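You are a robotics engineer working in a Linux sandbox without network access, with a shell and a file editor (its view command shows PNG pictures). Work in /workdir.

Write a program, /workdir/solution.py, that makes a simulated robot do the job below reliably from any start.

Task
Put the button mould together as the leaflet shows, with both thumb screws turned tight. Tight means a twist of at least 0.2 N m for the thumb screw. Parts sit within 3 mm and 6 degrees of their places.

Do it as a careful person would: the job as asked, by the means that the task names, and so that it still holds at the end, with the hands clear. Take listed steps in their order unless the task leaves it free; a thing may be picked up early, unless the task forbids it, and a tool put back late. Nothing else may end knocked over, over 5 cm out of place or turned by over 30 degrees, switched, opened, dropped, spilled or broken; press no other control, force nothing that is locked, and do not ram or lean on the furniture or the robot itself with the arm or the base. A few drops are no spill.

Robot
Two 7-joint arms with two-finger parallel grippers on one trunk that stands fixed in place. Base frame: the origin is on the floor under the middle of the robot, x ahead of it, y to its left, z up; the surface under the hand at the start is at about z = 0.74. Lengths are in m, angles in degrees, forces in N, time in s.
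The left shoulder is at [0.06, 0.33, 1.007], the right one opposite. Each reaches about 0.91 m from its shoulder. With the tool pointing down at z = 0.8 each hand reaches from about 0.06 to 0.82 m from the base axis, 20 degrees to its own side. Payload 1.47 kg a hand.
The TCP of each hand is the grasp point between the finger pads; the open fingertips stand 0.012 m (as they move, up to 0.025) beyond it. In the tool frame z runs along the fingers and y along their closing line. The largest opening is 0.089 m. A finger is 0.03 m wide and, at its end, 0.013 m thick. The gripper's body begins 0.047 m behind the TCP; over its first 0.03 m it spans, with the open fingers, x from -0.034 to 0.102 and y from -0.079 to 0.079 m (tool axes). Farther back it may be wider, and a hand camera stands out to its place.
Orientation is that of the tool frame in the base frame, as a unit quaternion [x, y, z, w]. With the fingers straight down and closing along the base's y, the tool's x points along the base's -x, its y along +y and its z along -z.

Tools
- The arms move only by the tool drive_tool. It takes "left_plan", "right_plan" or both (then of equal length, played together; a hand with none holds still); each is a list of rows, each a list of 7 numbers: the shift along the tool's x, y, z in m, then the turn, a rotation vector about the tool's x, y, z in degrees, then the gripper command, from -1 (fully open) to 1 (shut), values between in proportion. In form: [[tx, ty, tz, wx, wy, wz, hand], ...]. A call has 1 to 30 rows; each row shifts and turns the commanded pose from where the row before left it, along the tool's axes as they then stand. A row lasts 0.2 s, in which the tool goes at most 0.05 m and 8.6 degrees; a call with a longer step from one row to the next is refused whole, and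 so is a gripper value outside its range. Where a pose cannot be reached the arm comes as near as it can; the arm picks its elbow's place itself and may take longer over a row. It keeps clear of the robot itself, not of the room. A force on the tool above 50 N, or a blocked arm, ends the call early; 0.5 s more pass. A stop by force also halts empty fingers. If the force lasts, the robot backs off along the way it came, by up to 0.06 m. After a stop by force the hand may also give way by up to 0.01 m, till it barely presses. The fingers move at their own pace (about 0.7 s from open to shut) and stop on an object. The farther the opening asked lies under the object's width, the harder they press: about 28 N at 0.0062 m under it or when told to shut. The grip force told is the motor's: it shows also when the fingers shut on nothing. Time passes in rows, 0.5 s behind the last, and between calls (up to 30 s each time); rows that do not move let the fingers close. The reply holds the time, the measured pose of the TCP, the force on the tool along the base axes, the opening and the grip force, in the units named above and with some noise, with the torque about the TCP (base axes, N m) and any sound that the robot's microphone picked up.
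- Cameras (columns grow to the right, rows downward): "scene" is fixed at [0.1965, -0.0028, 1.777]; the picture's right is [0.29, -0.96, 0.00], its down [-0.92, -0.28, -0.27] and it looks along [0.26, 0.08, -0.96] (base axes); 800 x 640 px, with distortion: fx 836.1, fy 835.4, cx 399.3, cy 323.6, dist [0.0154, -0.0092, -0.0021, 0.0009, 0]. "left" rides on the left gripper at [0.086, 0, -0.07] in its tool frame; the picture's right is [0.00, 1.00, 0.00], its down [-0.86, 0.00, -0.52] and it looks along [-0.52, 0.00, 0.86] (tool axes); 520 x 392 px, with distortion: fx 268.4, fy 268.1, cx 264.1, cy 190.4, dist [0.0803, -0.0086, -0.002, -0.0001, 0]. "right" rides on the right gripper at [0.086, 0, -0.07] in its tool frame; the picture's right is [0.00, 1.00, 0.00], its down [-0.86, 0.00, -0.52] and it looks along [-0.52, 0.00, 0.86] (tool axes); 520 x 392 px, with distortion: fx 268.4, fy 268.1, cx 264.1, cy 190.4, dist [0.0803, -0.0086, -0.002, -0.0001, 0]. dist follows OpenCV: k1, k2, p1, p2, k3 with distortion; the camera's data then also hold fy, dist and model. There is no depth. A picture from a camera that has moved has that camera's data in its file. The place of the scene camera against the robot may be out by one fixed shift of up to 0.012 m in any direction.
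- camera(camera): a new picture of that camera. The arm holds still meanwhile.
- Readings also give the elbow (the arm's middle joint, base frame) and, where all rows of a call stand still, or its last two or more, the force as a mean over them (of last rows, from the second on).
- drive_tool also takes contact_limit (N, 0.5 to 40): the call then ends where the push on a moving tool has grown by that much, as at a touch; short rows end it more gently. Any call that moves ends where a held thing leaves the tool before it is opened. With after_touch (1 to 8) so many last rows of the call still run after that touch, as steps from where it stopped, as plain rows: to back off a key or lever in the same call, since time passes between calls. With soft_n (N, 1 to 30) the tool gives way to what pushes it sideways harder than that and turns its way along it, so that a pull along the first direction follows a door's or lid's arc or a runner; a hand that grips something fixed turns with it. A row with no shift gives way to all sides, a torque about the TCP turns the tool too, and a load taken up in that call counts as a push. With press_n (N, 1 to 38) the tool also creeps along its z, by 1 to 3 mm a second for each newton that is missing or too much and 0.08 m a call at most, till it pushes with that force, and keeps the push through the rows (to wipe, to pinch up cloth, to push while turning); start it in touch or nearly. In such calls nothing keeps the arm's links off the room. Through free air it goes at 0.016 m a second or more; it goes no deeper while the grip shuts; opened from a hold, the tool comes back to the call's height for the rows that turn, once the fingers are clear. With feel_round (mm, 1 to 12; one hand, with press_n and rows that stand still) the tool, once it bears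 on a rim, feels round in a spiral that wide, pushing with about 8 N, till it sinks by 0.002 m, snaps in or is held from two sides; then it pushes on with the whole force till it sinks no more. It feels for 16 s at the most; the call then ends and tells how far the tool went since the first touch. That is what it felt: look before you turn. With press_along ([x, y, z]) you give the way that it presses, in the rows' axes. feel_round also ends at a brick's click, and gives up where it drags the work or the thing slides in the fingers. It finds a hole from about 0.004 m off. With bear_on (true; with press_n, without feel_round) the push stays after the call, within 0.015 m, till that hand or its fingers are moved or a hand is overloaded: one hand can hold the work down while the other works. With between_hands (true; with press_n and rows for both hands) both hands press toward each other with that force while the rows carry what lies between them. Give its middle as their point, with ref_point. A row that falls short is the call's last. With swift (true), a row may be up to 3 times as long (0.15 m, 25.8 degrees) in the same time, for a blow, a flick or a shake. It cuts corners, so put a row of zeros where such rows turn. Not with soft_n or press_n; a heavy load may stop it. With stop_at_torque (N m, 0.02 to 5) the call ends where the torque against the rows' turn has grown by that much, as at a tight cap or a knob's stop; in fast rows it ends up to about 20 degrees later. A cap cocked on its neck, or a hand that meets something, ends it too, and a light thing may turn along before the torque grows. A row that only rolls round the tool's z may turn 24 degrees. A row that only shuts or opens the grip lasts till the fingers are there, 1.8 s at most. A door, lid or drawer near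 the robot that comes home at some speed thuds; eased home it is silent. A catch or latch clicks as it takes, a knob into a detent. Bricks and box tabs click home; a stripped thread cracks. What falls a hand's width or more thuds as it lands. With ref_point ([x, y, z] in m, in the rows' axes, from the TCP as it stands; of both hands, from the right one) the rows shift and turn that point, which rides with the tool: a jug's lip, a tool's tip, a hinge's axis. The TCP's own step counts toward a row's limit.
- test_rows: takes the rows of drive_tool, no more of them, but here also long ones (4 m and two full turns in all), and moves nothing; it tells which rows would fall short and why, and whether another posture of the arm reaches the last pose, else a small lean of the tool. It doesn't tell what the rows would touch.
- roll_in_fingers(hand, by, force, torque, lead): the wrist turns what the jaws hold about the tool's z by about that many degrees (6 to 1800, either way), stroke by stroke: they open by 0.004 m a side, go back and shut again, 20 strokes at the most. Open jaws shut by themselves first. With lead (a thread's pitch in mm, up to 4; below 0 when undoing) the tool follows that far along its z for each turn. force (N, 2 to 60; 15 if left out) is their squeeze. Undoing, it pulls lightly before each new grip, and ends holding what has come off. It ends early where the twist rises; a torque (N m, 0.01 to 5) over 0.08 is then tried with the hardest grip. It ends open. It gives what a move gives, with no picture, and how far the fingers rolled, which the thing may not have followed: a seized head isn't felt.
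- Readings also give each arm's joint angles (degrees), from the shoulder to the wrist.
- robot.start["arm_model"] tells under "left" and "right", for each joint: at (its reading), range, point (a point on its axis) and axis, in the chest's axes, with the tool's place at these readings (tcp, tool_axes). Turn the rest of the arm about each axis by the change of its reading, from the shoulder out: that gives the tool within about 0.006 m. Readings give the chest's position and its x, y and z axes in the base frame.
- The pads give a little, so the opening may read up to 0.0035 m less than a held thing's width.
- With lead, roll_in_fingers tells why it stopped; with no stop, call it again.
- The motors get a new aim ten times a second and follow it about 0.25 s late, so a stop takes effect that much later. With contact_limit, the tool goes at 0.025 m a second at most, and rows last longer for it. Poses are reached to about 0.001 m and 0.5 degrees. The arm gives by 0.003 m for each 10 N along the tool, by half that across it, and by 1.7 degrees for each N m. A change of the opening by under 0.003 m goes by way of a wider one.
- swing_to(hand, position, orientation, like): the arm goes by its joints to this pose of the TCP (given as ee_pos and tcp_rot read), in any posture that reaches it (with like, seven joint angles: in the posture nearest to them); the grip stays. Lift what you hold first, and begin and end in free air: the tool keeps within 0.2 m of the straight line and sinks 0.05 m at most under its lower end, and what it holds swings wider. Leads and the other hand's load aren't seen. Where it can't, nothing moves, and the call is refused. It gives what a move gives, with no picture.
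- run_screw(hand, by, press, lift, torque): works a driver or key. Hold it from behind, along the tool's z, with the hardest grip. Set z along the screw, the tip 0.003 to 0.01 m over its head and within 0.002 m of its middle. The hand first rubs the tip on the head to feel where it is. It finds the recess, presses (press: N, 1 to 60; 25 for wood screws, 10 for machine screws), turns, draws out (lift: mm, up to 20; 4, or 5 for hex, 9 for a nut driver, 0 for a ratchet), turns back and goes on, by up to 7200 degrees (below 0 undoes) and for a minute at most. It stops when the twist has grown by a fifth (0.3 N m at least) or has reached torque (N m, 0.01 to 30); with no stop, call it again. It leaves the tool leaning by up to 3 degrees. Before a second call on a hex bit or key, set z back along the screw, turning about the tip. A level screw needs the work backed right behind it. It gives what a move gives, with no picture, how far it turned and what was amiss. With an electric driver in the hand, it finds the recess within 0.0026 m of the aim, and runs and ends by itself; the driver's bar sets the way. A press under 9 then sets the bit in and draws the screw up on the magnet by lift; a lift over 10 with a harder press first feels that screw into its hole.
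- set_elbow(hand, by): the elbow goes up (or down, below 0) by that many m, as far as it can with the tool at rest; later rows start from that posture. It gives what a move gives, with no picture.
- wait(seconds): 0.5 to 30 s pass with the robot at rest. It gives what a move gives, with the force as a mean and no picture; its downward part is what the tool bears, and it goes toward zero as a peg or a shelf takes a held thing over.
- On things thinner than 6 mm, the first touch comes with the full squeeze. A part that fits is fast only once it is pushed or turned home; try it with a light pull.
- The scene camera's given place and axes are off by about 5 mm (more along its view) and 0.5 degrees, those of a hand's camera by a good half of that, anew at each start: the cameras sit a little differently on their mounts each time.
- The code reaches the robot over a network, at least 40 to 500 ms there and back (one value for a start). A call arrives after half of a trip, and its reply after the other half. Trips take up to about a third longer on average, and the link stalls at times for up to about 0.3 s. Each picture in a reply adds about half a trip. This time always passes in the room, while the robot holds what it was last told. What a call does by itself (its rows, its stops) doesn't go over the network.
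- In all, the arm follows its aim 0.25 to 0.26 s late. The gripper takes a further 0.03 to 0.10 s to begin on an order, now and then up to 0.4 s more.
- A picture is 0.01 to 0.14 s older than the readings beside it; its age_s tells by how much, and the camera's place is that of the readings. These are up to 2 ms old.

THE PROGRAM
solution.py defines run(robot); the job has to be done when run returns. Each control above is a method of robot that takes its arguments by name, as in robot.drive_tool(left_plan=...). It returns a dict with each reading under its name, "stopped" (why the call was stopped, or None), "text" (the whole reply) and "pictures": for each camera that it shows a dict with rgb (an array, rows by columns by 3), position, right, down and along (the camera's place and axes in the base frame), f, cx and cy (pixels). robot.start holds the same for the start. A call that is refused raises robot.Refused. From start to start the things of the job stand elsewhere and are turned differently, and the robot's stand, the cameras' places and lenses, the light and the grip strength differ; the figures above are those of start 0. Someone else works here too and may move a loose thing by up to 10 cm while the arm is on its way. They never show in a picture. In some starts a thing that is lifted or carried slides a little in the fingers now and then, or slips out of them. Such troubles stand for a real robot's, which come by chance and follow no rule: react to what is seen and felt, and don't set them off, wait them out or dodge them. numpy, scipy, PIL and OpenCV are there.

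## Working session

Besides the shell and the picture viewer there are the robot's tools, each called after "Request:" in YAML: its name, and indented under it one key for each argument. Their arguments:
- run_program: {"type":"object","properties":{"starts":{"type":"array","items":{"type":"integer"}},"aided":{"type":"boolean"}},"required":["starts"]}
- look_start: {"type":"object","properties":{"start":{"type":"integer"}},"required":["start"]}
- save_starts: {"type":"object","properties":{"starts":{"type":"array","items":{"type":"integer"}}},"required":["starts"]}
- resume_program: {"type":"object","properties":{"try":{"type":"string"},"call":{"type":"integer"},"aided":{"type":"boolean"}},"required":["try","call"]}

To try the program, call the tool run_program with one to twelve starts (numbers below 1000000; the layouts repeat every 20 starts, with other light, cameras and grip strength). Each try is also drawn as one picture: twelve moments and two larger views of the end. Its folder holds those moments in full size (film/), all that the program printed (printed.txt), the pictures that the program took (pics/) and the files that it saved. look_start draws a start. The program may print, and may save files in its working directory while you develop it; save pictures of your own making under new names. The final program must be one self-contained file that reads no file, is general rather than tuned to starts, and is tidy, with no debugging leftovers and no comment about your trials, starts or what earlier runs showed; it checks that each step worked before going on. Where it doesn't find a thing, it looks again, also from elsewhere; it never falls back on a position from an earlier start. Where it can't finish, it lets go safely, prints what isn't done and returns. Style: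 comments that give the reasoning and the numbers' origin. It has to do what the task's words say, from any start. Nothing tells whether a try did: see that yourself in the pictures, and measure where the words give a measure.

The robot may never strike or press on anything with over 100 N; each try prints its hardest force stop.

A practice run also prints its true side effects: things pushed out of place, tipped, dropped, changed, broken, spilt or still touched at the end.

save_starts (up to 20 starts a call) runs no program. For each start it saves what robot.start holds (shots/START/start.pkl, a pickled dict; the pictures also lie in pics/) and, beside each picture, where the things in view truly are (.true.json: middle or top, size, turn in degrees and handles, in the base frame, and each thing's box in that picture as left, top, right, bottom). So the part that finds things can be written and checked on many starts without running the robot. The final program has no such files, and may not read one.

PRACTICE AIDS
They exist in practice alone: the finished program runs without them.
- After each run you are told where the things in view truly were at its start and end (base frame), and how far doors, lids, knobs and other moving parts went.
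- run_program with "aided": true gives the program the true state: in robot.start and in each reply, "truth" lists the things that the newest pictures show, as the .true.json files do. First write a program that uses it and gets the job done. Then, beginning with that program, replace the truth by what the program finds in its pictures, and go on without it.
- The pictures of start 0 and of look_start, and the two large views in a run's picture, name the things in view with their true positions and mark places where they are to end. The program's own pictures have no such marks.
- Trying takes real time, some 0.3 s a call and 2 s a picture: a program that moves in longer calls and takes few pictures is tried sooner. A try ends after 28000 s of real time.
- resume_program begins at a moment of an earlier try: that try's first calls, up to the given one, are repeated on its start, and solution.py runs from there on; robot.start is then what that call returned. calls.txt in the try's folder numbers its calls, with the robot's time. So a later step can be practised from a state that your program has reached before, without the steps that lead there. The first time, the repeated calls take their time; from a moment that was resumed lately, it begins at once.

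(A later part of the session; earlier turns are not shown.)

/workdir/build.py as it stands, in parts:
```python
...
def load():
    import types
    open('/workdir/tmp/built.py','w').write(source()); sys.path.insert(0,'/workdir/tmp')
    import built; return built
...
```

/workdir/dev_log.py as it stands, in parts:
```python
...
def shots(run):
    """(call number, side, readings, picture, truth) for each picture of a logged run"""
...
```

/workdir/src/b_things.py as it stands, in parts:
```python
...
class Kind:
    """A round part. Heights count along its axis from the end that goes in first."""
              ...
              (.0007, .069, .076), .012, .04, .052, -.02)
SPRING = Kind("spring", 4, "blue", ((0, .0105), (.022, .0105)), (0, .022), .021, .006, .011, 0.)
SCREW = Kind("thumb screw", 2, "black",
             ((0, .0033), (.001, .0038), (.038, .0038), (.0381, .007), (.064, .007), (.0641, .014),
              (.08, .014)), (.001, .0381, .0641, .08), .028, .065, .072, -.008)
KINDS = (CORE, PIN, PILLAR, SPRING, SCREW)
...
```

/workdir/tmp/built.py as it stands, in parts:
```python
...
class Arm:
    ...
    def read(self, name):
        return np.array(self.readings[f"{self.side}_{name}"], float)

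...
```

```bash
cd /workdir && cat src/f_view.py
```

```text
# ---------------------------------------------------------------- pictures

def ramp(value, low, high):
    return np.clip((value - low) / (high - low), 0, 1)


def paint(mask, points, value):
    cv2.fillConvexPoly(mask, cv2.convexHull(np.clip(points, -4000, 4000).round().astype(np.int32)), value)


class View:
    """A hand camera's picture.

    It is placed by the hand's own readings, not by the place that comes with it: for the right
    arm the two differ by 1.5 mm, more than a hole forgives.
    """

    def __init__(self, arm, picture):
        self.arm, self.tool, self.lens = arm, arm.pose, picture
        self.rgb = picture["rgb"].astype(np.float32)
        self.clear = np.ones(self.rgb.shape[:2], np.uint8)      # where the hand is not in the way
        knuckles = [[(-PAD, .012 * side, -.085), (PAD, .07 * side, -.045)] for side in (-1, 1)]
        for box in [*hand_boxes(arm.opening, arm.opening)[2:], *np.array(knuckles)]:
            paint(self.clear, self.project(carry(self.tool, corners_of([box]))), 0)
        self.clear[-12:] = 0                                    # the gripper's body
        self.clear = cv2.erode(self.clear, np.ones((7, 7)))
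        self.cues = self.colour_cues()

    def colour_cues(self):
        """Maps from 0 to 1 of each material.

        In logs of red and of blue over green, the mat reads (-0.72, -0.4), grey (0.05, -0.1),
        copper (0.58, -0.67), brass (0.3, -0.9) and the springs (-0.36, 0.37); the light and the
        camera move these by up to 0.1. Brightness is taken against the mat's.
        """
        red, green, blue = np.moveaxis(np.log(cv2.GaussianBlur(self.rgb, (0, 0), .7) + 6), -1, 0)
        warm, cool = red - green, blue - green
        mat = self.clear & (warm <= np.percentile(warm[self.clear > 0], 15))
        bright = green - np.median(green[mat > 0])
        plain = np.minimum(ramp(cool, .15, 0), ramp(warm - cool, .65, .45))
        return {"mat": np.minimum(ramp(warm, -.3, -.42), plain),
                "pale": np.minimum(ramp(bright, -.5, .05), ramp(warm, -.22, -.05)),
                "copper": ramp(warm - cool, .45, .75),
                "blue": ramp(cool, 0, .18),
                "black": np.minimum(plain, np.maximum(   # a screw's end faces mirror the mat
                    np.minimum(ramp(warm, -.4, -.15), ramp(bright, .25, -.15)), ramp(bright, -.7, -1.1)))}

    def place(self, mount=None):
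        return self.tool @ self.arm.camera @ nudge(self.arm.mount if mount is None else mount)

    def project(self, points, mount=None):
        """Pixels (column, row) of points in the base frame; OpenCV's lens model."""
        place = self.place(mount)
        x, y, z = np.moveaxis((points - place[:3, 3]) @ place[:3, :3], -1, 0)
        x, y = x / np.maximum(z, 1e-4), y / np.maximum(z, 1e-4)
        k1, k2, p1, p2, k3 = self.lens["dist"]
        r2 = np.minimum(x * x + y * y, 2.5)             # beyond the picture's corners it would fold
        radial = 1 + r2 * (k1 + r2 * (k2 + r2 * k3))
        xy, xx, yy = np.clip(x * y, -2, 2), np.minimum(x * x, 2), np.minimum(y * y, 2)
        return np.stack([self.lens["f"] * (x * radial + 2 * p1 * xy + p2 * (r2 + 2 * xx)) + self.lens["cx"],
                         self.lens["fy"] * (y * radial + 2 * p2 * xy + p1 * (r2 + 2 * yy)) + self.lens["cy"]],
                        -1)

    def sample(self, image, pixels):
        """An image's values at pixels in a two-dimensional array; 0 outside the picture."""
        return cv2.remap(image.astype(np.float32), np.clip(pixels, -9, 999).astype(np.float32), None,
                         cv2.INTER_LINEAR)

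    def sees(self, points):
        return self.sample(self.clear, self.project(points)[None])[0] > .99

    def shadow(self, shapes):
        """A mask of where these convex clouds of points stand in the picture."""
        mask = np.zeros_like(self.clear)
        for points in shapes:
            if (carry(inverse(self.place()), points)[:, 2] > .02).all():
                paint(mask, self.project(points), 1)
        return mask


# ---------------------------------------------------------------- finding things roughly

class Chart:
    """One cue on a level plane, put together from several views. Rows run along x, columns along y."""

    def __init__(self, views, cue, height, window, step, hidden=()):
        self.low, self.step = np.array(window[0]), step
        xs, ys = (np.arange(a, b, step) for a, b in zip(*window))
        self.grid = np.stack(np.meshgrid(xs, ys, [BENCH + height], indexing="ij"), -1)[:, :, 0]
        total, self.seen = np.zeros((2, len(xs), len(ys)), np.float32)
        for view in views:
            pixels = view.project(self.grid)
            # Steep views count most: in them a tall thing covers little but its own place.
            steep = unit(view.place()[:3, 3] - self.grid)[..., 2]
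            weight = view.sample(view.clear > view.shadow(hidden), pixels) * (steep > .45) * steep ** 6
            total += weight * view.sample(view.cues[cue], pixels)
            self.seen += weight
        self.values = total / np.maximum(self.seen, 1e-6)

    def match(self, pattern, reach, angles, count):
        """The best places of a pattern, a function of x and y in its own frame: (score, pose)."""
        ticks = self.step * np.arange(-int(reach / self.step), int(reach / self.step) + 1)
        x, y = np.meshgrid(ticks, ticks, indexing="ij")
        best, turned = np.full(self.values.shape, -9.), np.zeros(self.values.shape)
        for angle in angles:
            c, s = np.cos(np.radians(angle)), np.sin(np.radians(angle))
            score = cv2.filter2D(self.values, -1, pattern(c * x + s * y, c * y - s * x).astype(np.float32),
                                 borderType=cv2.BORDER_CONSTANT)
            turned[score > best] = angle
            best = np.maximum(best, score)
        found = []
        for _ in range(count):
            peak = np.unravel_index(best.argmax(), best.shape)
            found.append((best[peak], shift(self.grid[peak]) @ turn(Z, turned[peak])))
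            best[np.linalg.norm(self.grid - self.grid[peak], axis=2) < max(.018, reach / 2)] = -9
        return found


def share(region):
    return region / max(region.sum(), 1)


def block_pattern(block):
    """Scores 1 for a pale face with dark holes and a dark margin."""
    def pattern(x, y):
        beyond = np.maximum(abs(x) - block.half[0], abs(y) - block.half[1])
        holes = np.any([np.hypot(x - a, y - b) < radius for a, b, radius in block.holes], axis=0)
        weight = min(.5, 6 * holes.sum() / (beyond < 0).sum())
        return (share((beyond < 0) & ~holes) - weight * share(holes)
                - (1 - weight) * share((beyond > 0) & (beyond < .012)))
    return pattern


def leaflet_pattern(x, y):
    """The lowest 3 cm of the leaflet, with bare mat before and beside it."""
    sheet = (x > 0) & (x < .03) & (abs(y) < LEAFLET_HALF)
    before = (x < 0) & (x > -.02) & (abs(y) < LEAFLET_HALF)
    beside = (x > 0) & (x < .02) & (abs(y) > LEAFLET_HALF) & (abs(y) < LEAFLET_HALF + .04)
    return share(sheet) - .8 * share(before) - .2 * share(beside)


def standing_pattern(kind):
    def pattern(x, y):
        beyond = np.hypot(x, y) - kind.radius(kind.face)
        return share(beyond < 0) - .7 * share((beyond > .002) & (beyond < .008))
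    return pattern


def lying_pattern(kind):
    def pattern(x, y):
        beyond = np.maximum(abs(y) - kind.radius(x + kind.length / 2), abs(x) - kind.length / 2)
        return share(beyond < 0) - share((beyond > .002) & (beyond < .008))
    return pattern


def lying_pose(kind, middle):
    """The pose of a part that lies with its middle at this place and its top toward the place's x.

    It rests on its widest ring and, if it is top-heavy like a screw, on its foot.
    """
    widest = max(kind.profile, key=lambda ring: ring[1])
    rise = np.arctan2(widest[1] - kind.radius(.001), widest[0]) if kind is SCREW else 0
    axis = np.cos(rise) * middle[:3, 0] + np.sin(rise) * Z
    level = BENCH + widest[1] * np.cos(rise) + (kind.length / 2 - widest[0]) * np.sin(rise)
    return along(np.append(middle[:2, 3], level) - kind.length / 2 * axis, axis)


# ---------------------------------------------------------------- measuring by edges

def circle(count):
    """Points on a unit circle, and its tangents there."""
    angles = np.linspace(0, 2 * np.pi, count, endpoint=False)
    points = np.column_stack([np.cos(angles), np.sin(angles), 0 * angles])
    return points, np.cross(Z, points)


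def block_outline(block, rim):
    """Points on the edges of a block's face, and tangents that have the face on their right."""
    points, tangents = [], []
    for x, y, radius in block.holes:
        ring, tangent = circle(int(12 + 1500 * radius))
        points.append((x, y, 0) + radius * ring)
        tangents.append(tangent)
    corners = np.array([(1, 1, 0), (1, -1, 0), (-1, -1, 0), (-1, 1, 0), (1, 1, 0)]) * (*block.half, 0)
    for a, b in zip(corners, corners[1:]) if rim else ():
        points.append(np.linspace(a, b, int(np.linalg.norm(b - a) / .005))[1:-1])
        tangents.append(np.tile(unit(b - a), (len(points[-1]), 1)))
    return np.vstack(points), np.vstack(tangents)


def part_shapes(kind, pose):
    """A part as a row of convex pieces."""
    hoops = carry(pose, rings(kind, 24))
    return [np.vstack(pair) for pair in zip(hoops, hoops[1:])]


def part_outline(kind, pose, view, floor):
    """Points on a round part's outline as a view shows it above the floor, and their tangents."""
    eye = carry(inverse(pose), view.place()[None, :3, 3])[0]
    heights = np.arange(.0015, kind.length - .001, .002)
    radii = kind.radius(heights)
    slopes = (kind.radius(heights + .0005) - kind.radius(heights - .0005)) / .001
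    grazing = (radii + slopes * (eye[2] - heights)) / np.hypot(*eye[:2])    # cosine of the flank's angle
    flank = (abs(slopes) < .6) & (abs(grazing) < .95)
    points, tangents, faces = [], [], []
    for side in (-1, 1):
        angles = np.arctan2(eye[1], eye[0]) + side * np.arccos(grazing[flank])
        outward = np.column_stack([np.cos(angles), np.sin(angles), 0 * angles])
        points.append(radii[flank, None] * outward + heights[flank, None] * Z)
        tangents.append(slopes[flank, None] * outward + Z)
        faces.append(np.zeros(len(angles), bool))
    for height in kind.rims:
        ring, tangent = circle(int(16 + 1800 * kind.radius(height)))
        points.append(kind.radius(height) * ring + height * Z)
        tangents.append(tangent)
        # The rim of an end that faces the camera shows all round.
        faces.append(np.full(len(ring), height == kind.face and eye[2] > height + .01))
    points, tangents, faces = map(np.concatenate, (points, tangents, faces))
    placed = carry(pose, points)
    pixels, normals = across(view, placed, tangents @ pose[:3, :3].T)
    beside = view.sample(view.shadow(part_shapes(kind, pose)), pixels + 1.6 * np.array([normals, -normals]))
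    keep = (faces | (beside.min(0) < .5)) & (placed[:, 2] > floor)
    return points[keep], tangents[keep]


def across(view, points, tangents):
    """The pixels of points on an edge, and the unit directions across it in the picture."""
    pixels = view.project(points)
    way = unit(view.project(points + 1e-4 * tangents) - pixels + 1e-9)
    return pixels, np.column_stack([-way[:, 1], way[:, 0]])


def edges_near(view, pixels, normals, reach, signed):
    """How far along each normal the strongest edge lies, to a fraction of a pixel; and if one does.

    A signed edge is one where the red grows along the normal, as from a hole or the mat to a face.
    """
    steps = np.arange(-reach - 2, reach + 2.01, .25)
    lines = view.sample(view.rgb, pixels[:, None] + steps[:, None] * normals[:, None])
    slopes = 4 * gaussian_filter1d(lines, 3, axis=1, order=1)[:, 7:-7]
    slopes = slopes[..., 0] if signed else np.linalg.norm(slopes, axis=2) / np.sqrt(3)
    steps = steps[7:-7]
    before, middle, after = slopes[:, :-2], slopes[:, 1:-1], slopes[:, 2:]
    peaks = np.where((middle >= before) & (middle > after), middle, 0)
    pick = np.arange(len(pixels)), (peaks * np.exp(-.7 * (steps[1:-1] / reach) ** 2)).argmax(1)
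    bend = np.minimum(before[pick] - 2 * middle[pick] + after[pick], -1e-6)
    offsets = steps[1:-1][pick[1]] + .25 * np.clip(.5 * (before[pick] - after[pick]) / bend, -1, 1)
    return offsets, peaks[pick] > 1.2 + .02 * lines.mean((1, 2))        # the grain stays under this


SLIDE, SLIDE_AND_TURN, STAND_FREE = np.eye(6)[:2], np.eye(6)[[0, 1, 5]], np.eye(6)[[0, 1, 2, 5]]


def fit(views, thing, pose, freedoms, doubt, floor=0., calibrate=False):
    """Moves a thing's pose until its edges lie on those in the pictures.

    `freedoms` are rows of shifts and turns in the base's axes, and `doubt` is how far off the
    pose may be. With `calibrate`, the camera's place on the hand is fitted too. Gives the pose and
    the share of its edges that were found within a pixel.
    """
    flat, arm = isinstance(thing, Block), views[0].arm
    middle = shift(pose[:3, 3] + (0 if flat else thing.length / 2 * pose[:3, 2]))
    count, first = len(freedoms), pose

    def moved(x):
        return middle @ nudge(x[:count] @ freedoms) @ inverse(middle) @ first

    def marks(pose, doubt):
        for view in views:
            points, tangents = (block_outline(thing, not calibrate) if flat
                                else part_outline(thing, pose, view, floor))
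            seen = view.sees(carry(pose, points)) if len(points) else []
            if np.sum(seen) > 8:
                pixels, normals = across(view, carry(pose, points[seen]), tangents[seen] @ pose[:3, :3].T)
                reach = max(1.5, doubt * view.lens["f"] / np.linalg.norm(view.place()[:3, 3] - middle[:3, 3]))
                offsets, found = edges_near(view, pixels, normals, reach, flat)
                yield view, points[seen], pixels + offsets[:, None] * normals, normals, found, offsets, reach

    def misfit(x, marked):
        errors = [((view.project(carry(moved(x), points), x[count:] if calibrate else None) - edges)
                   * normals).sum(1)[found] / max(.3, reach / 4)
                  for view, points, edges, normals, found, _, reach in marked]
        return np.concatenate([*errors, x / .01])       # what the edges leave open stays as it was

    x = np.zeros(count + 6 * calibrate)
    if calibrate:
        x[count:] = arm.mount
    for share_of_doubt in (1, .6, .35, .2, .1):
        x = least_squares(misfit, x, args=([*marks(moved(x), doubt * share_of_doubt)],), loss="cauchy",
                          x_scale=1e-3, max_nfev=12).x
        if calibrate:
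            arm.mount = x[count:]
    hits = [found & (abs(offsets) < 1) for *_, found, offsets, _ in marks(moved(x), 0)]
    return moved(x), np.concatenate(hits).mean() if hits else 0.
```

```bash
cd /workdir && cat probe_work.py build.py fake.py dev_truth.py dev_log.py mont.py; cat tmp/t2.py tmp/t4.py tmp/t5.py
```

```text
import pickle, time, traceback
np.set_printoptions(suppress=True, precision=2, linewidth=200)
LOG = []

class Spy:
    def __init__(s, robot): s.r = robot; s.start = robot.start; s.Refused = robot.Refused; s.n = 0
    def __getattr__(s, name):
        def call(**k):
            r = getattr(s.r, name)(**k); s.n += 1
            LOG.append(dict(name=name, args=k, reply=dict(r), n=s.n))
            if name != 'camera':
                h = k.get('hand') or ('left' if 'left_plan' in k else 'right')
                opts = {a: (np.round(b, 2).tolist() if isinstance(b, list) else b) for a, b in k.items() if not a.endswith('_plan') and a not in ('position', 'orientation', 'hand')}
                print(f"  #{s.n} {name} {h} t={r['time']}", np.array(r[h + '_ee_pos']) * 1000, 'F', r[h + '_force'], 'o', r[h + '_opening'], opts, '|', r['stopped'] or '')
                if 'press_n' in k or name == 'roll_in_fingers': print('     TEXT', r['text'][660:].replace('\n', ' / '))
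            return r
        return call

def run(robot):
    robot = Spy(robot)
    try: work(robot)
    except Exception: traceback.print_exc(file=__import__('sys').stdout)
    pickle.dump(LOG, open('log.pkl', 'wb'))

def work(robot):
    readings = dict(robot.start)
    arms = [Arm(robot, readings, s) for s in ('left', 'right')]
    left, right = arms
    room = Room(arms)
    room.wall = .49
    room.leaflet = shift((.735, -.009, BENCH)) @ turn(Z, 11.6)
    room.blocks = {BASE: shift((.4403, -.0101, .78)), PLATE: shift((.432, -.311, .762)) @ turn(Z, -28),
                   RACK: shift((.463, .2615, .758)) @ turn(Z, -1.7), STAND: shift((.569, .005, .78)) @ turn(Z, -5)}
    def up(kind, x, y): return Part(kind, shift((x, y, BENCH)))
    def lie(x, y, a):
        axis = np.array([np.cos(a) * np.sin(np.radians(81.3)), np.sin(a) * np.sin(np.radians(81.3)), np.cos(np.radians(81.3))])
        return Part(SCREW, along(np.array([x, y, .7495]) - .04 * axis, axis))
    room.loose = [up(CORE, .54, .133), up(CORE, .565, .304), up(CORE, .345, .411), up(CORE, .476, .418), up(PIN, .569, .005),
                  up(PILLAR, .433, .192), up(PILLAR, .434, .239), up(PILLAR, .436, .286), up(PILLAR, .437, .333),
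                  up(SPRING, .341, .059), up(SPRING, .573, .195), up(SPRING, .328, .281), up(SPRING, .567, .367),
                  lie(.353, .189, A1), lie(.605, -.181, A2)]
    PARK = {left: shift((.3, .3, 1.08)) @ turn(Z, 180) @ DOWN, right: shift((.33, -.42, 1.08)) @ turn(Z, 180) @ DOWN}
    def go(arm, goal, joints):
        t = time.time(); route = room.route(arm, joints)
        if route is None: raise Trouble('no route')
        for q in route[:-1]: arm.swing(q, arm.forward(q[None])[0][0])
        arm.swing(joints, goal)
        print('   posture error', np.degrees(arm.joints - joints), 'vias', len(route) - 1)
    def goto(arm, poses):
        poses = np.array(poses); found = room.stances(arm, poses, poses, corners_of(hand_boxes(arm.opening, arm.opening)), arm.joints)
        _, k, q = found[0]; go(arm, poses[k], q)
    def look(arm): robot.camera(camera=arm.side)
    def park(arm):
        if np.linalg.norm(arm.pose[:3, 3] - PARK[arm][:3, 3]) > .02: goto(arm, [PARK[arm]])
    def carry_one(thing, sources, targets, holds, cloud, hand):
        park(left if hand is right else right)
        t = time.time(); plan = plan_carry(room, thing, sources, targets, holds, cloud, [hand]); take, leave = plan; arm = take.arm
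        print('PLAN', thing.name, arm.side, round(time.time() - t, 1), 'lean', 180 - lean_of(take.low), 180 - lean_of(leave.low), take.opening, leave.opening, take.cost, leave.cost)
        arm.fingers(take.opening)
        go(arm, take.high, take.joints); look(arm)
        top = carry(take.thing, skin(thing))[:, 2].max()
        low = carry(take.low, corners_of(hand_boxes(take.opening, take.opening)))[:, 2].min()
        near = shift((top + .008 - low) * Z) @ take.low
        arm.line(near); arm.settle(near); look(arm)
        arm.line(take.low, .01, contact_limit=8); arm.settle(take.low, .001, 2)
        arm.fingers(0); hold = inverse(take.thing) @ arm.pose
        print('  hold diff', (inverse(take.hold) @ hold)[:3, 3] * 1000)
        hold = take.hold @ shift((inverse(take.hold) @ hold)[:3, 3] * (1, 0, 1))
        arm.rise(.03, .008); arm.line(take.high); look(arm)
        arm.load = carry(inverse(hold), skin(thing)[::20])
        go(arm, leave.high, leave.joints)
        return arm, leave, hold
    def fit(part, hole, hand):
        kind = part.kind; seat = room.seat(kind, hole)
        if kind is SCREW: seat = room.blocks[BASE] @ shift((*hole, 0))
        holds = list(standing_holds(kind) if part.stands else lying_holds(part, (30, 42, 54, 66)))
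        arm, leave, hold = carry_one(kind, spun(part.pose) if part.stands else part.pose[None], spun(seat), holds, room.cloud(part), hand)
        mouth = {SPRING: .056, SCREW: .03}.get(kind, 0) + .78 - seat[2, 3]
        home = leave.thing @ hold
        above = shift((mouth + .005) * Z) @ home
        arm.line(above); arm.settle(above); look(arm)
        stop = arm.line(shift(-.001 * Z) @ home, .01, contact_limit=4)
        left_over = arm.pose[2, 3] - home[2, 3]
        print('  left over', left_over * 1000)
        down = (-Z @ arm.pose[:3, :3]).tolist()
        if left_over > .004:
            arm.drive([np.zeros(6)] * 3, press_n=3, feel_round=3, press_along=down)
            print('  left over', (arm.pose[2, 3] - home[2, 3]) * 1000)
        arm.drive([np.zeros(6)] * 4, press_n=8, press_along=down)
        print('  left over', (arm.pose[:3, 3] - home[:3, 3]) * 1000)
        look(arm)
        if arm.pose[2, 3] - home[2, 3] > .004: raise Trouble('not in')
        arm.fingers(leave.opening); arm.load = np.zeros((0, 3))
        arm.rise(.02, .007); arm.line(leave.high); look(arm)
        room.loose.remove(part); room.fitted.append(Part(kind, seat))
    P = list(room.loose)
    STEPS
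import glob,sys
def source(): return ''.join(open(f).read() for f in sorted(glob.glob('/workdir/src/?_*.py')))
def load():
    import types
    open('/workdir/tmp/built.py','w').write(source()); sys.path.insert(0,'/workdir/tmp')
    import built; return built
if __name__=='__main__':
    open('/workdir/solution.py','w').write(source()+(open('/workdir/harness.py').read() if 'dev' in sys.argv else ''))
"""Kinematic stand-in for the robot, to catch bugs before spending simulator time."""
import pickle, numpy as np, sys, importlib.util
from scipy.spatial.transform import Rotation
class Refused(Exception): pass
class Fake:
    Refused=Refused
    def __init__(s,S,start):
        s.start=pickle.load(open(f'shots/{start}/start.pkl','rb')); s.S=S
        s.r={k:v for k,v in s.start.items() if k not in('pictures','arm_model')}
        s.arms={h:S.Arm(s,s.r,h) for h in('left','right')}
    def set(s,h,q):
        P=s.arms[h].forward(q[None])[0][0]
        s.r[h+'_ee_pos']=P[:3,3].round(4).tolist(); s.r[h+'_tcp_rot']=Rotation.from_matrix(P[:3,:3]).as_quat().tolist(); s.r[h+'_joint angles']=np.degrees(q).tolist()
    def reply(s): return dict(s.r,stopped=None,text='',pictures={})
    def swing_to(s,hand,position,orientation,like):
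        s.set(hand,np.radians(like)); s.r['time']+=3; return s.reply()
    def drive_tool(s,left_plan=None,right_plan=None,**k):
        h='left' if left_plan else 'right'; a=s.arms[h]; P=a.pose; q=a.joints[None]
        rows=left_plan or right_plan; assert len(rows)<=30
        for row in rows:
            assert np.linalg.norm(row[:3])<=.05 and np.linalg.norm(row[3:6])<=8.6,row
            P=P@s.S.nudge(np.r_[row[:3],np.radians(row[3:6])]); q,ok=a.follow(q,P[None],4); assert ok[0]
        s.set(h,q[0]); s.r[h+'_opening']=(1-row[6])/2*.089; s.r['time']+=.2*len(rows)+.7
        return s.reply()
    def camera(s,camera): return dict(pictures={},stopped=None,text='')
    def roll_in_fingers(s,**k): return dict(s.reply(),stopped='tight')
if __name__=='__main__':
    import solution as S
    S.run(Fake(S,0))
# helpers for development only
import json, glob, pickle, numpy as np
def truth_of(start):
    out=[]
    for f in sorted(glob.glob(f'shots/{start}/pics/*.true.json')):
        t=json.load(open(f))
        t=t if isinstance(t,list) else t.get('things',t)
        for o in t:
            if not any(o['name']==p['name'] and np.allclose(o['centre'],p['centre'],atol=2e-3) for p in out): out.append(o)
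    return out
if __name__=='__main__':
    for o in truth_of(0): print(o)
import pickle
def shots(run):
    """(call number, side, readings, picture, truth) for each picture of a logged run"""
    out=[]; last={}
    for e in pickle.load(open(f'runs/{run}/log.pkl','rb')):
        r=e['reply']
        if e['name']=='camera':
            h=e['args']['camera']; out.append((e['n'],h,dict(last),r['pictures'][h],r.get('truth')))
        else: last.update({k:v for k,v in r.items() if k.startswith(('left_','right_'))})
    return out
import cv2,numpy as np,sys,glob
def mont(files,out,cols=3,s=1.0):
    ims=[cv2.imread(f) if isinstance(f,str) else f for f in files]
    h=max(i.shape[0] for i in ims); w=max(i.shape[1] for i in ims)
    rows=(len(ims)+cols-1)//cols
    M=np.zeros((rows*h,cols*w,3),np.uint8)
    for k,i in enumerate(ims):
        i=i.copy()
        if isinstance(files[k],str): cv2.putText(i,files[k].split('/')[-1],(3,14),0,0.5,(0,255,255),1)
        M[k//cols*h:k//cols*h+i.shape[0],k%cols*w:k%cols*w+i.shape[1]]=i
    cv2.imwrite(out,cv2.resize(M,None,fx=s,fy=s,interpolation=cv2.INTER_CUBIC if s>1 else cv2.INTER_AREA))
if __name__=='__main__':
    mont(sys.argv[3:],'tmp/m.png',int(sys.argv[1]),float(sys.argv[2]))
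import sys; sys.path.insert(0,'/workdir')
import build; S=build.load()
import pickle,numpy as np,types,cv2
from mont import mont
from dev_log import shots
def startviews(s):
    r=pickle.load(open(f'shots/{s}/start.pkl','rb')); rob=types.SimpleNamespace(start=r)
    return [S.View(S.Arm(rob,dict(r),h),r['pictures'][h]) for h in('left','right')]
def show(v):
    c=v.cues; im=np.zeros(v.rgb.shape); 
    for k,col in dict(mat=(0,90,0),pale=(150,150,150),copper=(0,110,255),blue=(255,60,0),black=(200,0,200)).items(): im+=c[k][...,None]*col
    im[v.clear==0]=im[v.clear==0]*.3+30
    return np.clip(im,0,255).astype(np.uint8)
if __name__=='__main__':
    ims=[]
    for s,k in [(1,0),(2,1),(11,0),(13,0),(17,0),(31,0),(8,1),(25,0)]:
        v=startviews(s)[k]; ims+=[v.rgb[...,::-1].astype(np.uint8),show(v)]
    r=pickle.load(open(f'shots/0/start.pkl','rb')); rob=types.SimpleNamespace(start=r); L=shots('008_start0')
    for i in [19,25,31,33,55,86]:
        n,h,rd,p,t=L[i]; a=S.Arm(rob,dict(r),h); a.readings=rd; v=S.View(a,p); ims+=[v.rgb[...,::-1].astype(np.uint8),show(v)]
    mont(ims,'tmp/m.png',6,.62)
import sys; sys.path.insert(0,'/workdir'); sys.path.insert(0,'/workdir/tmp')
from t2 import *
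from built import *
np.set_printoptions(precision=2,suppress=True,linewidth=200)
def logviews(run,start=0):
    r=pickle.load(open(f'shots/{start}/start.pkl','rb')); rob=types.SimpleNamespace(start=r)
    arms={h:Arm(rob,dict(r),h) for h in('left','right')}; out=[]
    for n,h,rd,p,t in shots(run):
        a=arms[h]; a.readings={**r,**rd}; v=View(a,p); v.n=n; v.truth=t; v.opening=a.opening; out.append(v)
    return arms,out
def draw(v,thing,pose,floor=0,S_=4,half=70,im=None):
    pts,_=block_outline(thing,True) if isinstance(thing,Block) else part_outline(thing,pose,v,floor)
    uv=v.project(carry(pose,pts)); c=uv.mean(0).round().astype(int) if len(uv) else np.array([260,196])
    M=np.array([[S_,0,S_*(half-c[0])],[0,S_,S_*(half-c[1])]],float)
    im=cv2.warpAffine(np.clip(v.rgb*1.3,0,255).astype(np.uint8)[...,::-1],M,(2*half*S_,2*half*S_),flags=cv2.INTER_CUBIC)
    for p in (uv-c+half)*S_: cv2.circle(im,tuple(int(x) for x in p.round()),1,(0,0,255),-1)
    return im
if __name__=='__main__':
    arms,V=logviews('008_start0')
    base=shift((.4403,-.0101,.78))
    for side,idx in[('left',[0,2,3,4,5,9,11]),('right',[24,25,27,28,29])]:
        vs=[V[i] for i in idx]; print([v.arm.side for v in vs])
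        p,sc=fit(vs,BASE,base,SLIDE_AND_TURN,.005,calibrate=True); print(side,p[:3,3]*1000,np.degrees(p[1,0]),sc,arms[side].mount*1000)
    pickle.dump({h:a.mount for h,a in arms.items()},open('tmp/mounts0.pkl','wb'))
    ims=[]
    for th,pose,idx in[(RACK,shift((.463,.2615,.758))@turn(Z,-1.7),[30,36,42,48]),(STAND,shift((.569,.005,.78))@turn(Z,-5),[24,25,33,57]),(PLATE,shift((.432,-.311,.762))@turn(Z,-28),[78,79])]:
        for i in idx:
            p,sc=fit([V[i]],th,pose,SLIDE_AND_TURN,.005); print(th.name,i,p[:3,3]*1000,np.degrees(p[1,0]),sc); ims.append(draw(V[i],th,p,S_=2,half=150))
    ims.append(draw(V[3],BASE,base,S_=2,half=150)); ims.append(draw(V[5],BASE,base,S_=2,half=150))
    mont(ims,'tmp/m.png',4,.8)
import sys; sys.path.insert(0,'/workdir'); sys.path.insert(0,'/workdir/tmp')
from t4 import *
arms,V=logviews('008_start0')
base=shift((.4403,-.0101,.78))
M=pickle.load(open('tmp/mounts0.pkl','rb')); arms['left'].mount=M['left']
old=[]
for r in pickle.load(open('runs/003_start0/log.pkl','rb')):
    if not r['pictures']: last=r
    else:
        h=list(r['pictures'])[0]
        if h!='scene': arms[h].readings=last; old.append(View(arms[h],r['pictures'][h]))
if __name__=='__main__':
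    p,sc=fit(old[:5],BASE,base,SLIDE_AND_TURN,.007,calibrate=True); print(p[:3,3]*1000,np.degrees(p[1,0]),sc,arms['right'].mount*1000)
    pickle.dump({h:a.mount for h,a in arms.items()},open('tmp/mounts0.pkl','wb'))
    for i in [30,36,42,48]:
        p,sc=fit([V[i]],RACK,shift((.463,.2615,.758))@turn(Z,-1.7),SLIDE_AND_TURN,.005); print('rack',i,p[:3,3]*1000,np.degrees(p[1,0]),sc)
    for i in [78,79]:
        p,sc=fit([V[i]],PLATE,shift((.432,-.311,.762))@turn(Z,-28),SLIDE_AND_TURN,.005); print('plate',i,p[:3,3]*1000,np.degrees(p[1,0]),sc)
    ims=[]
    def T(i,kind,pose,floor=0,fr=SLIDE,half=45):
        v=V[i] if isinstance(i,int) else i
        p,sc=fit([v],kind,pose,fr,.002,floor); print(kind.name,(Part(kind,p).middle)*1000,round(sc,2),np.degrees(np.arctan2(p[1,2],p[0,2]))); ims.append(draw(v,kind,p,floor,S_=int(240/half),half=half))
    T(1,CORE,shift((.54,.133,BENCH))); T(7,CORE,shift((.565,.304,BENCH))); T(13,CORE,shift((.345,.411,BENCH)),half=60)
    T(25,PIN,shift((.569,.005,BENCH)),.78,half=30); T(31,PILLAR,shift((.433,.192,BENCH)),.758); T(37,PILLAR,shift((.434,.239,BENCH)),.758)
    T(55,SPRING,shift((.341,.059,BENCH)),half=30); T(61,SPRING,shift((.573,.195,BENCH)),half=30)
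    sc=lying_pose(SCREW,shift((.605,-.181,0))@turn(Z,-80))
    T(old[6],SCREW,sc,fr=SLIDE_AND_TURN,half=80); T(85,SCREW,sc,fr=SLIDE_AND_TURN); T(86,SCREW,sc,fr=SLIDE_AND_TURN)
    T(92,SCREW,shift((.4403,-.0761,.779)),.81,fr=np.eye(6)[:3])
    mont(ims,'tmp/m.png',4,1)
else: arms['right'].mount=M['right']
```

View /workdir/start0/pics/000_scene.png

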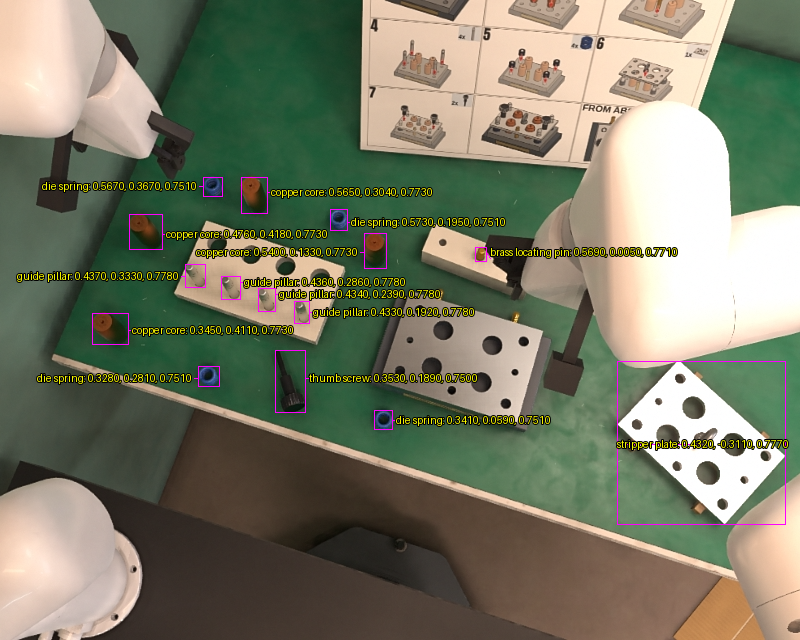

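View /workdir/tmp/leaf.png

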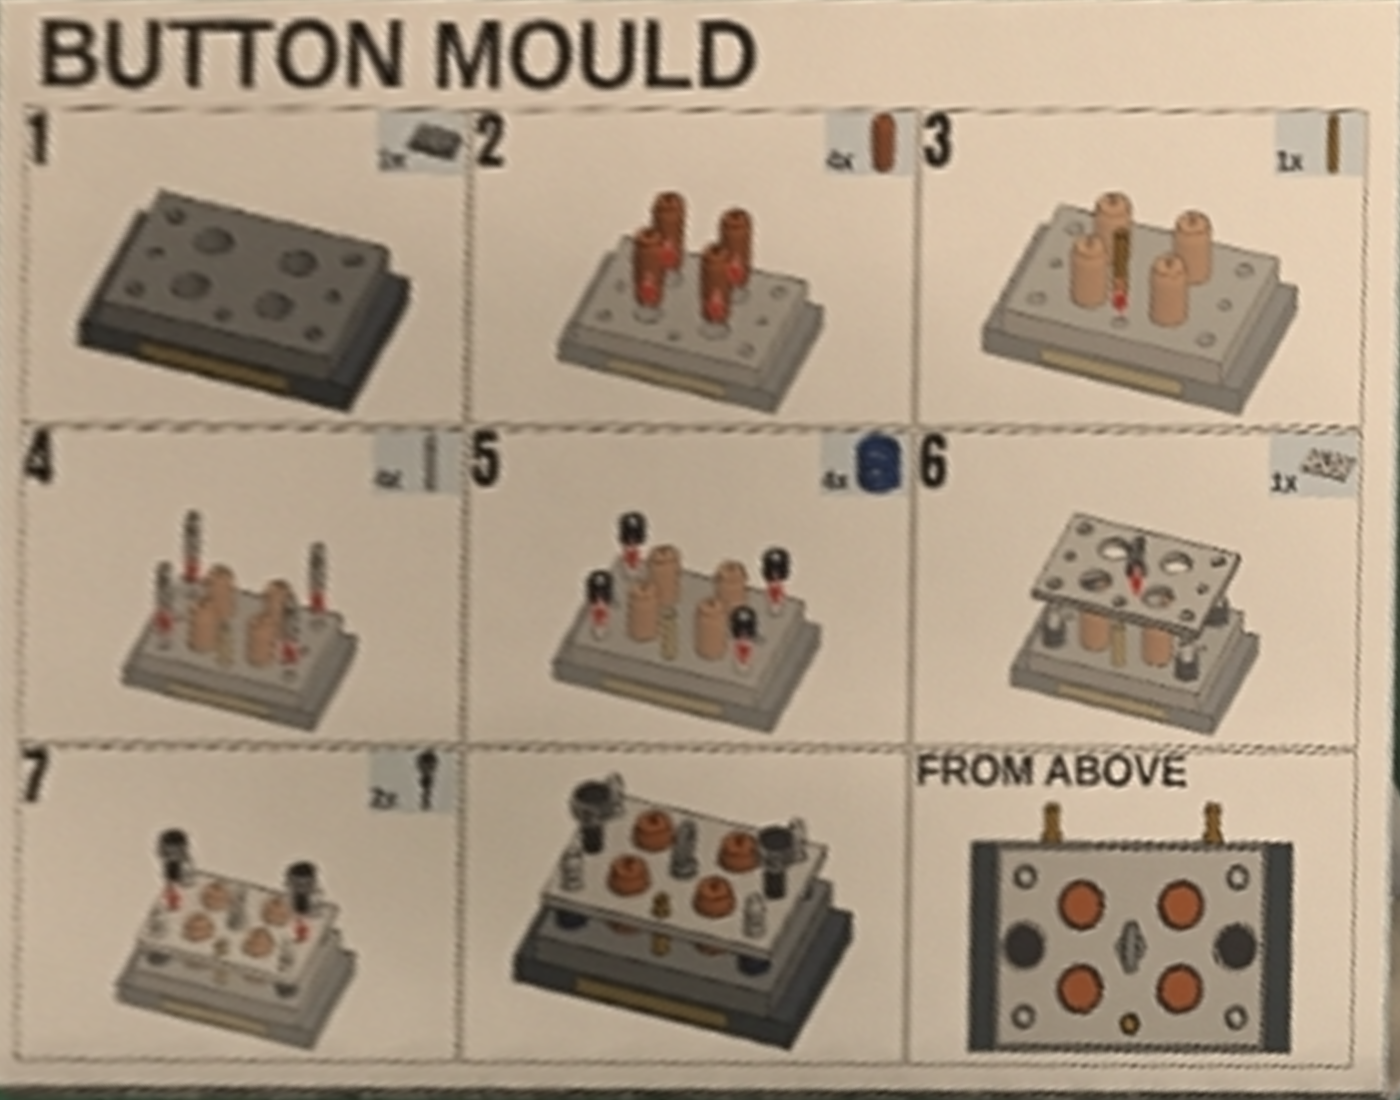

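```bash
cd /workdir && python3 dev_truth.py | cut -c1-260; ls runs/008_start0 runs/008_start0/pics | head -30; ls shots/3 shots/3/pics
```

```text
{'name': 'guide pillar', 'centre': [0.437, 0.333, 0.778], 'size': [0.012, 0.012, 0.076], 'yaw': 88.0, 'tilt': 0, 'foot_top_z': [0.74, 0.816], 'box': [216, 55, 236, 77]}
{'name': 'copper core', 'centre': [0.345, 0.411, 0.773], 'size': [0.027, 0.027, 0.067], 'yaw': 32.0, 'tilt': 0, 'foot_top_z': [0.74, 0.807]}
{'name': 'die spring', 'centre': [0.567, 0.367, 0.751], 'size': [0.022, 0.021, 0.022], 'yaw': -17.0, 'tilt': 0, 'foot_top_z': [0.74, 0.762], 'box': [253, 159, 269, 178]}
{'name': 'guide pillar', 'centre': [0.436, 0.286, 0.778], 'size': [0.012, 0.012, 0.076], 'yaw': 88.0, 'tilt': 0, 'foot_top_z': [0.74, 0.816], 'box': [162, 52, 191, 75]}
{'name': 'copper core', 'centre': [0.476, 0.418, 0.773], 'size': [0.027, 0.027, 0.067], 'yaw': 136.0, 'tilt': 0, 'foot_top_z': [0.74, 0.807], 'box': [293, 86, 323, 122]}
{'name': 'die spring', 'centre': [0.341, 0.059, 0.751], 'size': [0.022, 0.021, 0.022], 'yaw': -76.0, 'tilt': 0, 'foot_top_z': [0.74, 0.762]}
{'name': 'guide pillar', 'centre': [0.434, 0.239, 0.778], 'size': [0.012, 0.012, 0.076], 'yaw': 88.0, 'tilt': 0, 'foot_top_z': [0.74, 0.816], 'box': [106, 48, 145, 71]}
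{'name': 'copper core', 'centre': [0.565, 0.304, 0.773], 'size': [0.027, 0.027, 0.067], 'yaw': 81.0, 'tilt': 0, 'foot_top_z': [0.74, 0.807], 'box': [198, 156, 225, 194]}
{'name': 'die spring', 'centre': [0.573, 0.195, 0.751], 'size': [0.022, 0.021, 0.022], 'yaw': -153.0, 'tilt': 0, 'foot_top_z': [0.74, 0.762], 'box': [123, 162, 144, 181]}
{'name': 'guide pillar', 'centre': [0.433, 0.192, 0.778], 'size': [0.012, 0.012, 0.076], 'yaw': 88.0, 'tilt': 0, 'foot_top_z': [0.74, 0.816], 'box': [47, 44, 98, 68]}
{'name': 'copper core', 'centre': [0.54, 0.133, 0.773], 'size': [0.027, 0.027, 0.067], 'yaw': 44.0, 'tilt': 0, 'foot_top_z': [0.74, 0.807], 'box': [35, 135, 91, 175]}
{'name': 'die spring', 'centre': [0.328, 0.281, 0.751], 'size': [0.022, 0.021, 0.022], 'yaw': 146.0, 'tilt': 0, 'foot_top_z': [0.74, 0.762]}
{'name': 'brass locating pin', 'centre': [0.569, 0.005, 0.771], 'size': [0.01, 0.01, 0.062], 'yaw': 85.0, 'tilt': 0, 'foot_top_z': [0.74, 0.802]}
{'name': 'stripper plate', 'centre': [0.432, -0.311, 0.777], 'size': [0.164, 0.112, 0.045], 'yaw': -118.0, 'tilt': 0, 'foot_top_z': [0.754, 0.799]}
{'name': 'thumb screw', 'centre': [0.353, 0.189, 0.75], 'size': [0.028, 0.028, 0.08], 'yaw': -53.0, 'tilt': 81, 'foot_top_z': [0.73, 0.77], 'box': [83, -20, 104, -2]}
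{'name': 'thumb screw', 'centre': [0.605, -0.181, 0.75], 'size': [0.028, 0.028, 0.08], 'yaw': 10.0, 'tilt': 81, 'foot_top_z': [0.73, 0.77]}
runs/008_start0:
calls.txt
film
film.png
log.pkl
pics
printed.txt
solution.py

runs/008_start0/pics:
000_left.json
000_left.png
000_right.json
000_right.png
000_scene.json
000_scene.png
005_left.json
005_left.png
007_left.json
007_left.png
015_left.json
015_left.png
019_left.json
019_left.png
023_left.json
023_left.png
028_left.json
028_left.png
031_left.json
031_left.png
shots/3:
pics
start.pkl

shots/3/pics:
000_left.json
000_left.png
000_left.true.json
000_right.json
000_right.png
000_right.true.json
000_scene.json
000_scene.png
000_scene.true.json
```

```bash
cd /workdir && python3 - <<'E'
import re
s=open('src/b_things.py').read()
s=s.replace('''SPRING = Kind("spring", 4, "blue", ((0, .0105), (.022, .0105)), (0, .022), .021, .006, .011, 0.)''',
'''SPRING = Kind("spring", 4, "blue",
              ((0, .009), (.0005, .01), (.0015, .0104), (.0205, .0104), (.0215, .01), (.022, .009)),
              (.001, .021), .021, .006, .011, 0.)''')
s=s.replace('''((0, .0033), (.001, .0038), (.038, .0038), (.0381, .007), (.064, .007), (.0641, .014),
              (.08, .014)), (.001, .0381, .0641, .08), .028, .065, .072, -.008)''',
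'''((0, .0033), (.001, .0038), (.038, .0038), (.0381, .007), (.066, .007), (.0661, .0137),
              (.08, .0137)), (.001, .0381, .0661, .08), .028, .066, .073, -.008)''')
open('src/b_things.py','w').write(s)
E
python3 tmp/t5.py
```

```text
[440.02  -9.86 780.  ] -0.2230706908487259 1.0 [ 0.12 -0.78 -7.64 -1.46  1.16  3.43]
rack 30 [462.31 263.06 758.  ] -1.7098416377018464 0.8947368421052632
rack 36 [462.36 261.96 758.  ] -1.6615994029083223 0.9649122807017544
rack 42 [463.03 262.6  758.  ] -1.6707381328118929 0.9893048128342246
rack 48 [462.5  262.12 758.  ] -1.844807609079972 0.9924812030075187
plate 78 [ 430.94 -310.87  762.  ] -26.94417289296388 1.0
plate 79 [ 431.74 -310.73  762.  ] -26.802676625259892 0.9879518072289156
core [540.93 132.72 773.5 ] 0.94 0.0
core [564.64 304.07 773.5 ] 0.92 0.0
core [344.55 411.17 773.5 ] 0.84 0.0
locating pin [568.54   4.62 771.  ] 0.85 0.0
pillar [432.61 191.81 778.  ] 0.83 0.0
pillar [433.43 239.08 778.  ] 0.77 0.0
spring [340.7  58.4 751. ] 0.72 0.0
spring [572.5  195.21 751.  ] 0.74 0.0
thumb screw [ 604.96 -180.45  749.68] 0.82 -80.96152344078021
thumb screw [ 603.98 -181.75  749.68] 0.65 -81.56753000016305
thumb screw [ 605.07 -179.54  749.68] 0.65 -79.97916681794574
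thumb screw [441.65 -74.67 820.21] 0.73 0.0
```

View /workdir/tmp/m.png

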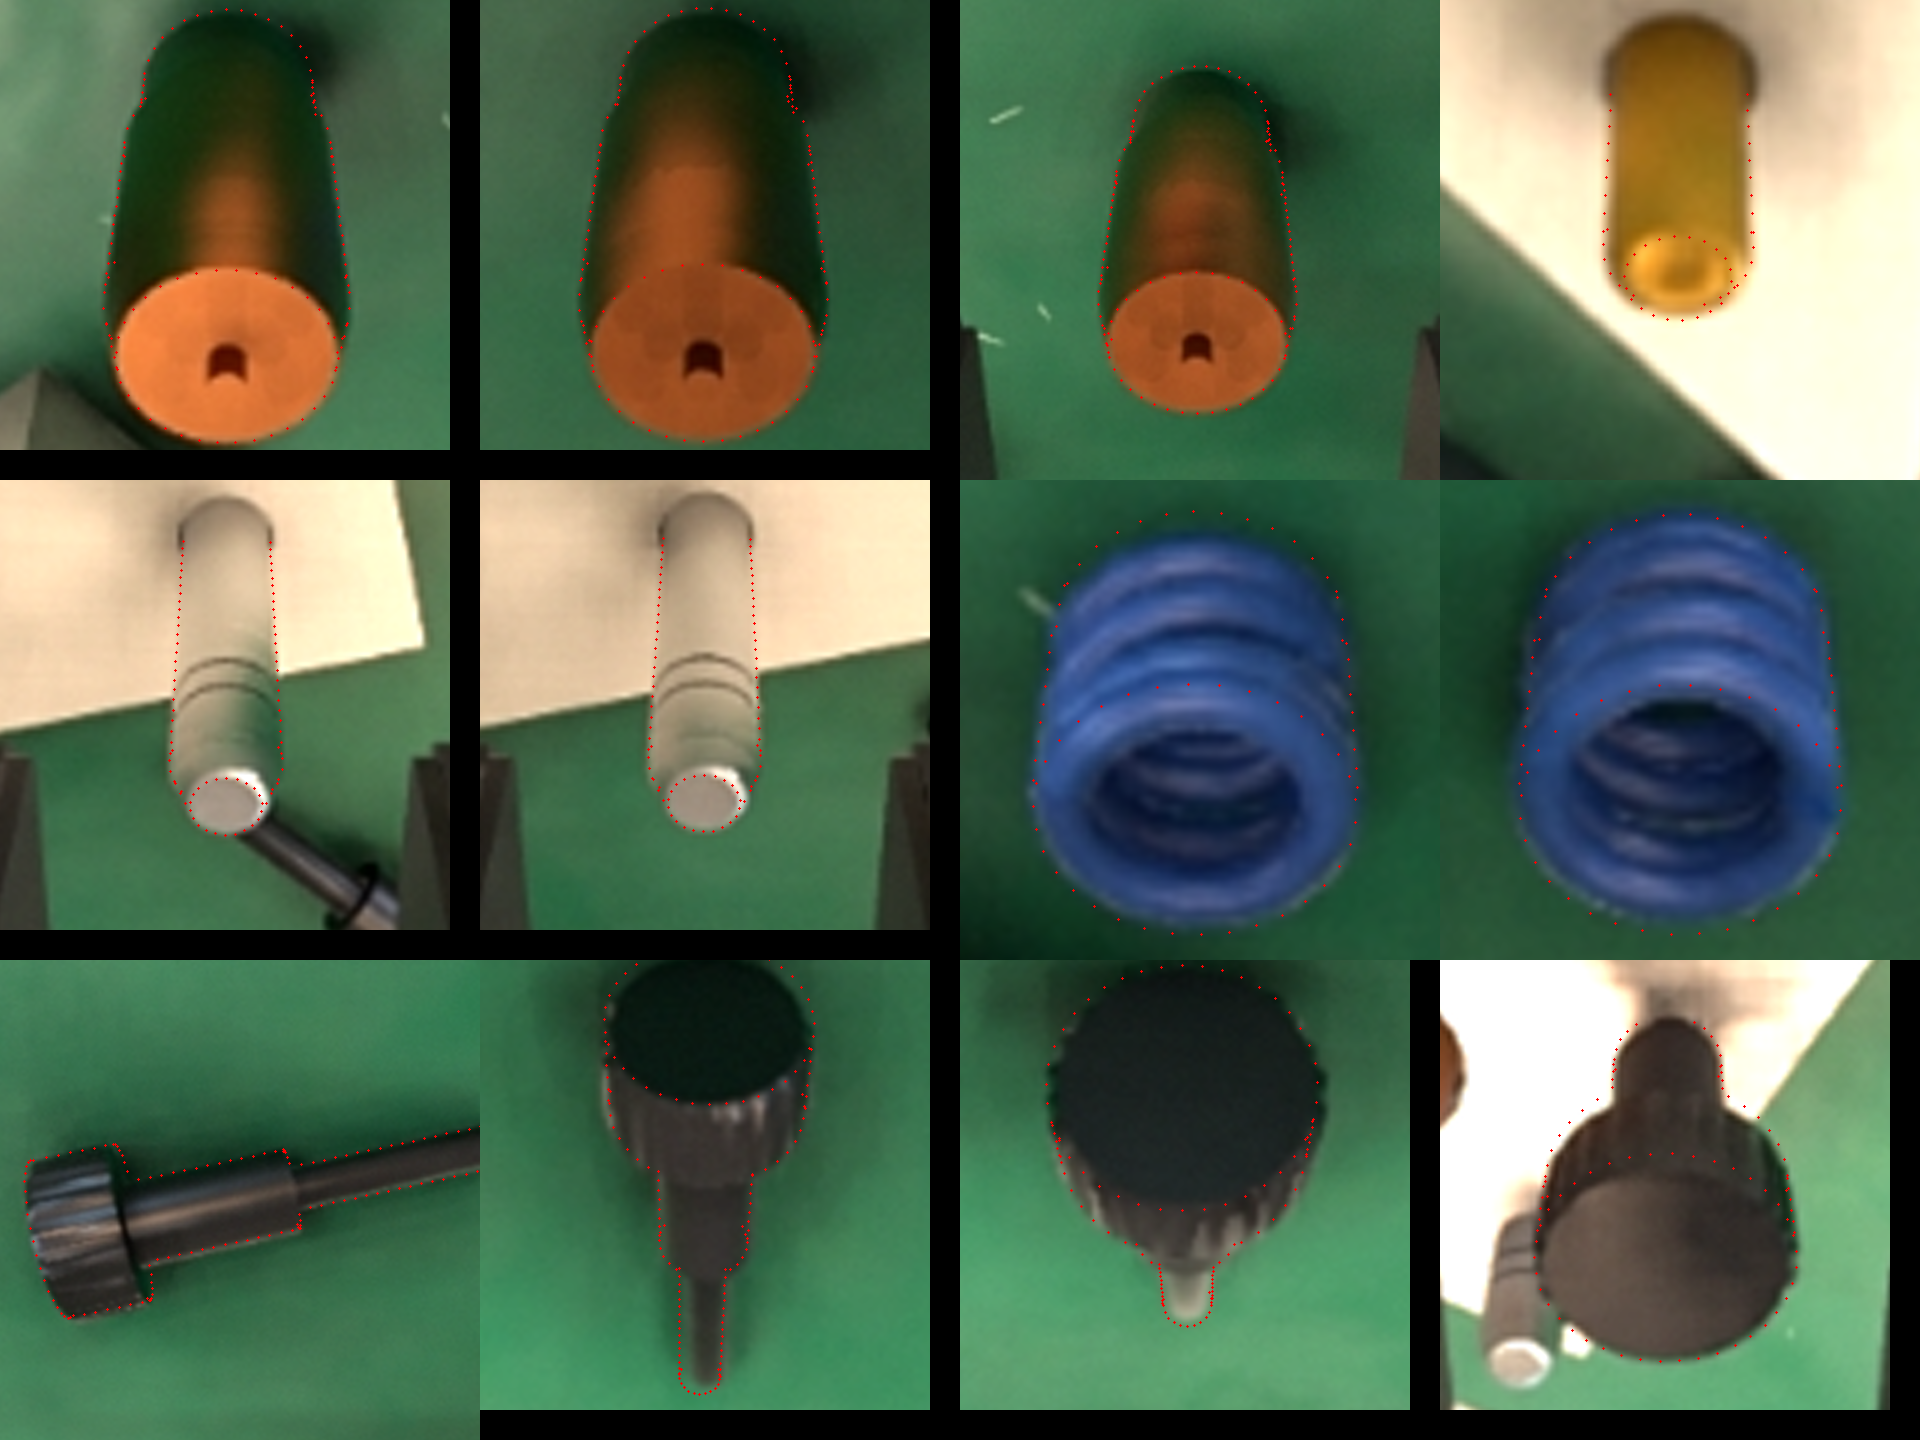

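```bash
cd /workdir && df -h . | tail -1 && head -12 runs/008_start0/calls.txt && python3 - <<'E'
import pickle,numpy as np,cv2
from dev_log import shots
L=shots('008_start0'); n,h,rd,p,t=L[0]; print(n,h,p.keys())
im=cv2.imread(f'runs/008_start0/pics/{n:03d}_{h}.png')[...,::-1]; print(abs(im.astype(int)-p['rgb']).max())
for s in range(20):
    r=pickle.load(open(f'shots/{s}/start.pkl','rb')); print(s,r['left_ee_pos'],r['right_ee_pos'],np.round(r['left_joint angles']),np.round(r['right_joint angles']))
print(r['arm_model']['left']['range'])
E
```

```text
/dev/vda        252G  1.8G   80G   3% /
1 3.5 s swing_to
2 5.5 s drive_tool
3 7.8 s swing_to
4 8.0 s camera
5 9.5 s drive_tool
6 9.7 s camera
7 12.2 s drive_tool
8 13.1 s drive_tool
9 14.4 s drive_tool
10 16.0 s drive_tool
11 17.5 s drive_tool
12 17.7 s camera
4 left dict_keys(['position', 'right', 'down', 'along', 'f', 'cx', 'cy', 'fy', 'dist', 'model', 'age_s', 'rgb'])[ WARN:0@0.099] global loadsave.cpp:275 findDecoder imread_('runs/008_start0/pics/004_left.png'): can't open/read file: check file path/integrity
Traceback (most recent call last):
  File "<stdin>", line 4, in <module>
TypeError: 'NoneType' object is not subscriptable
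```

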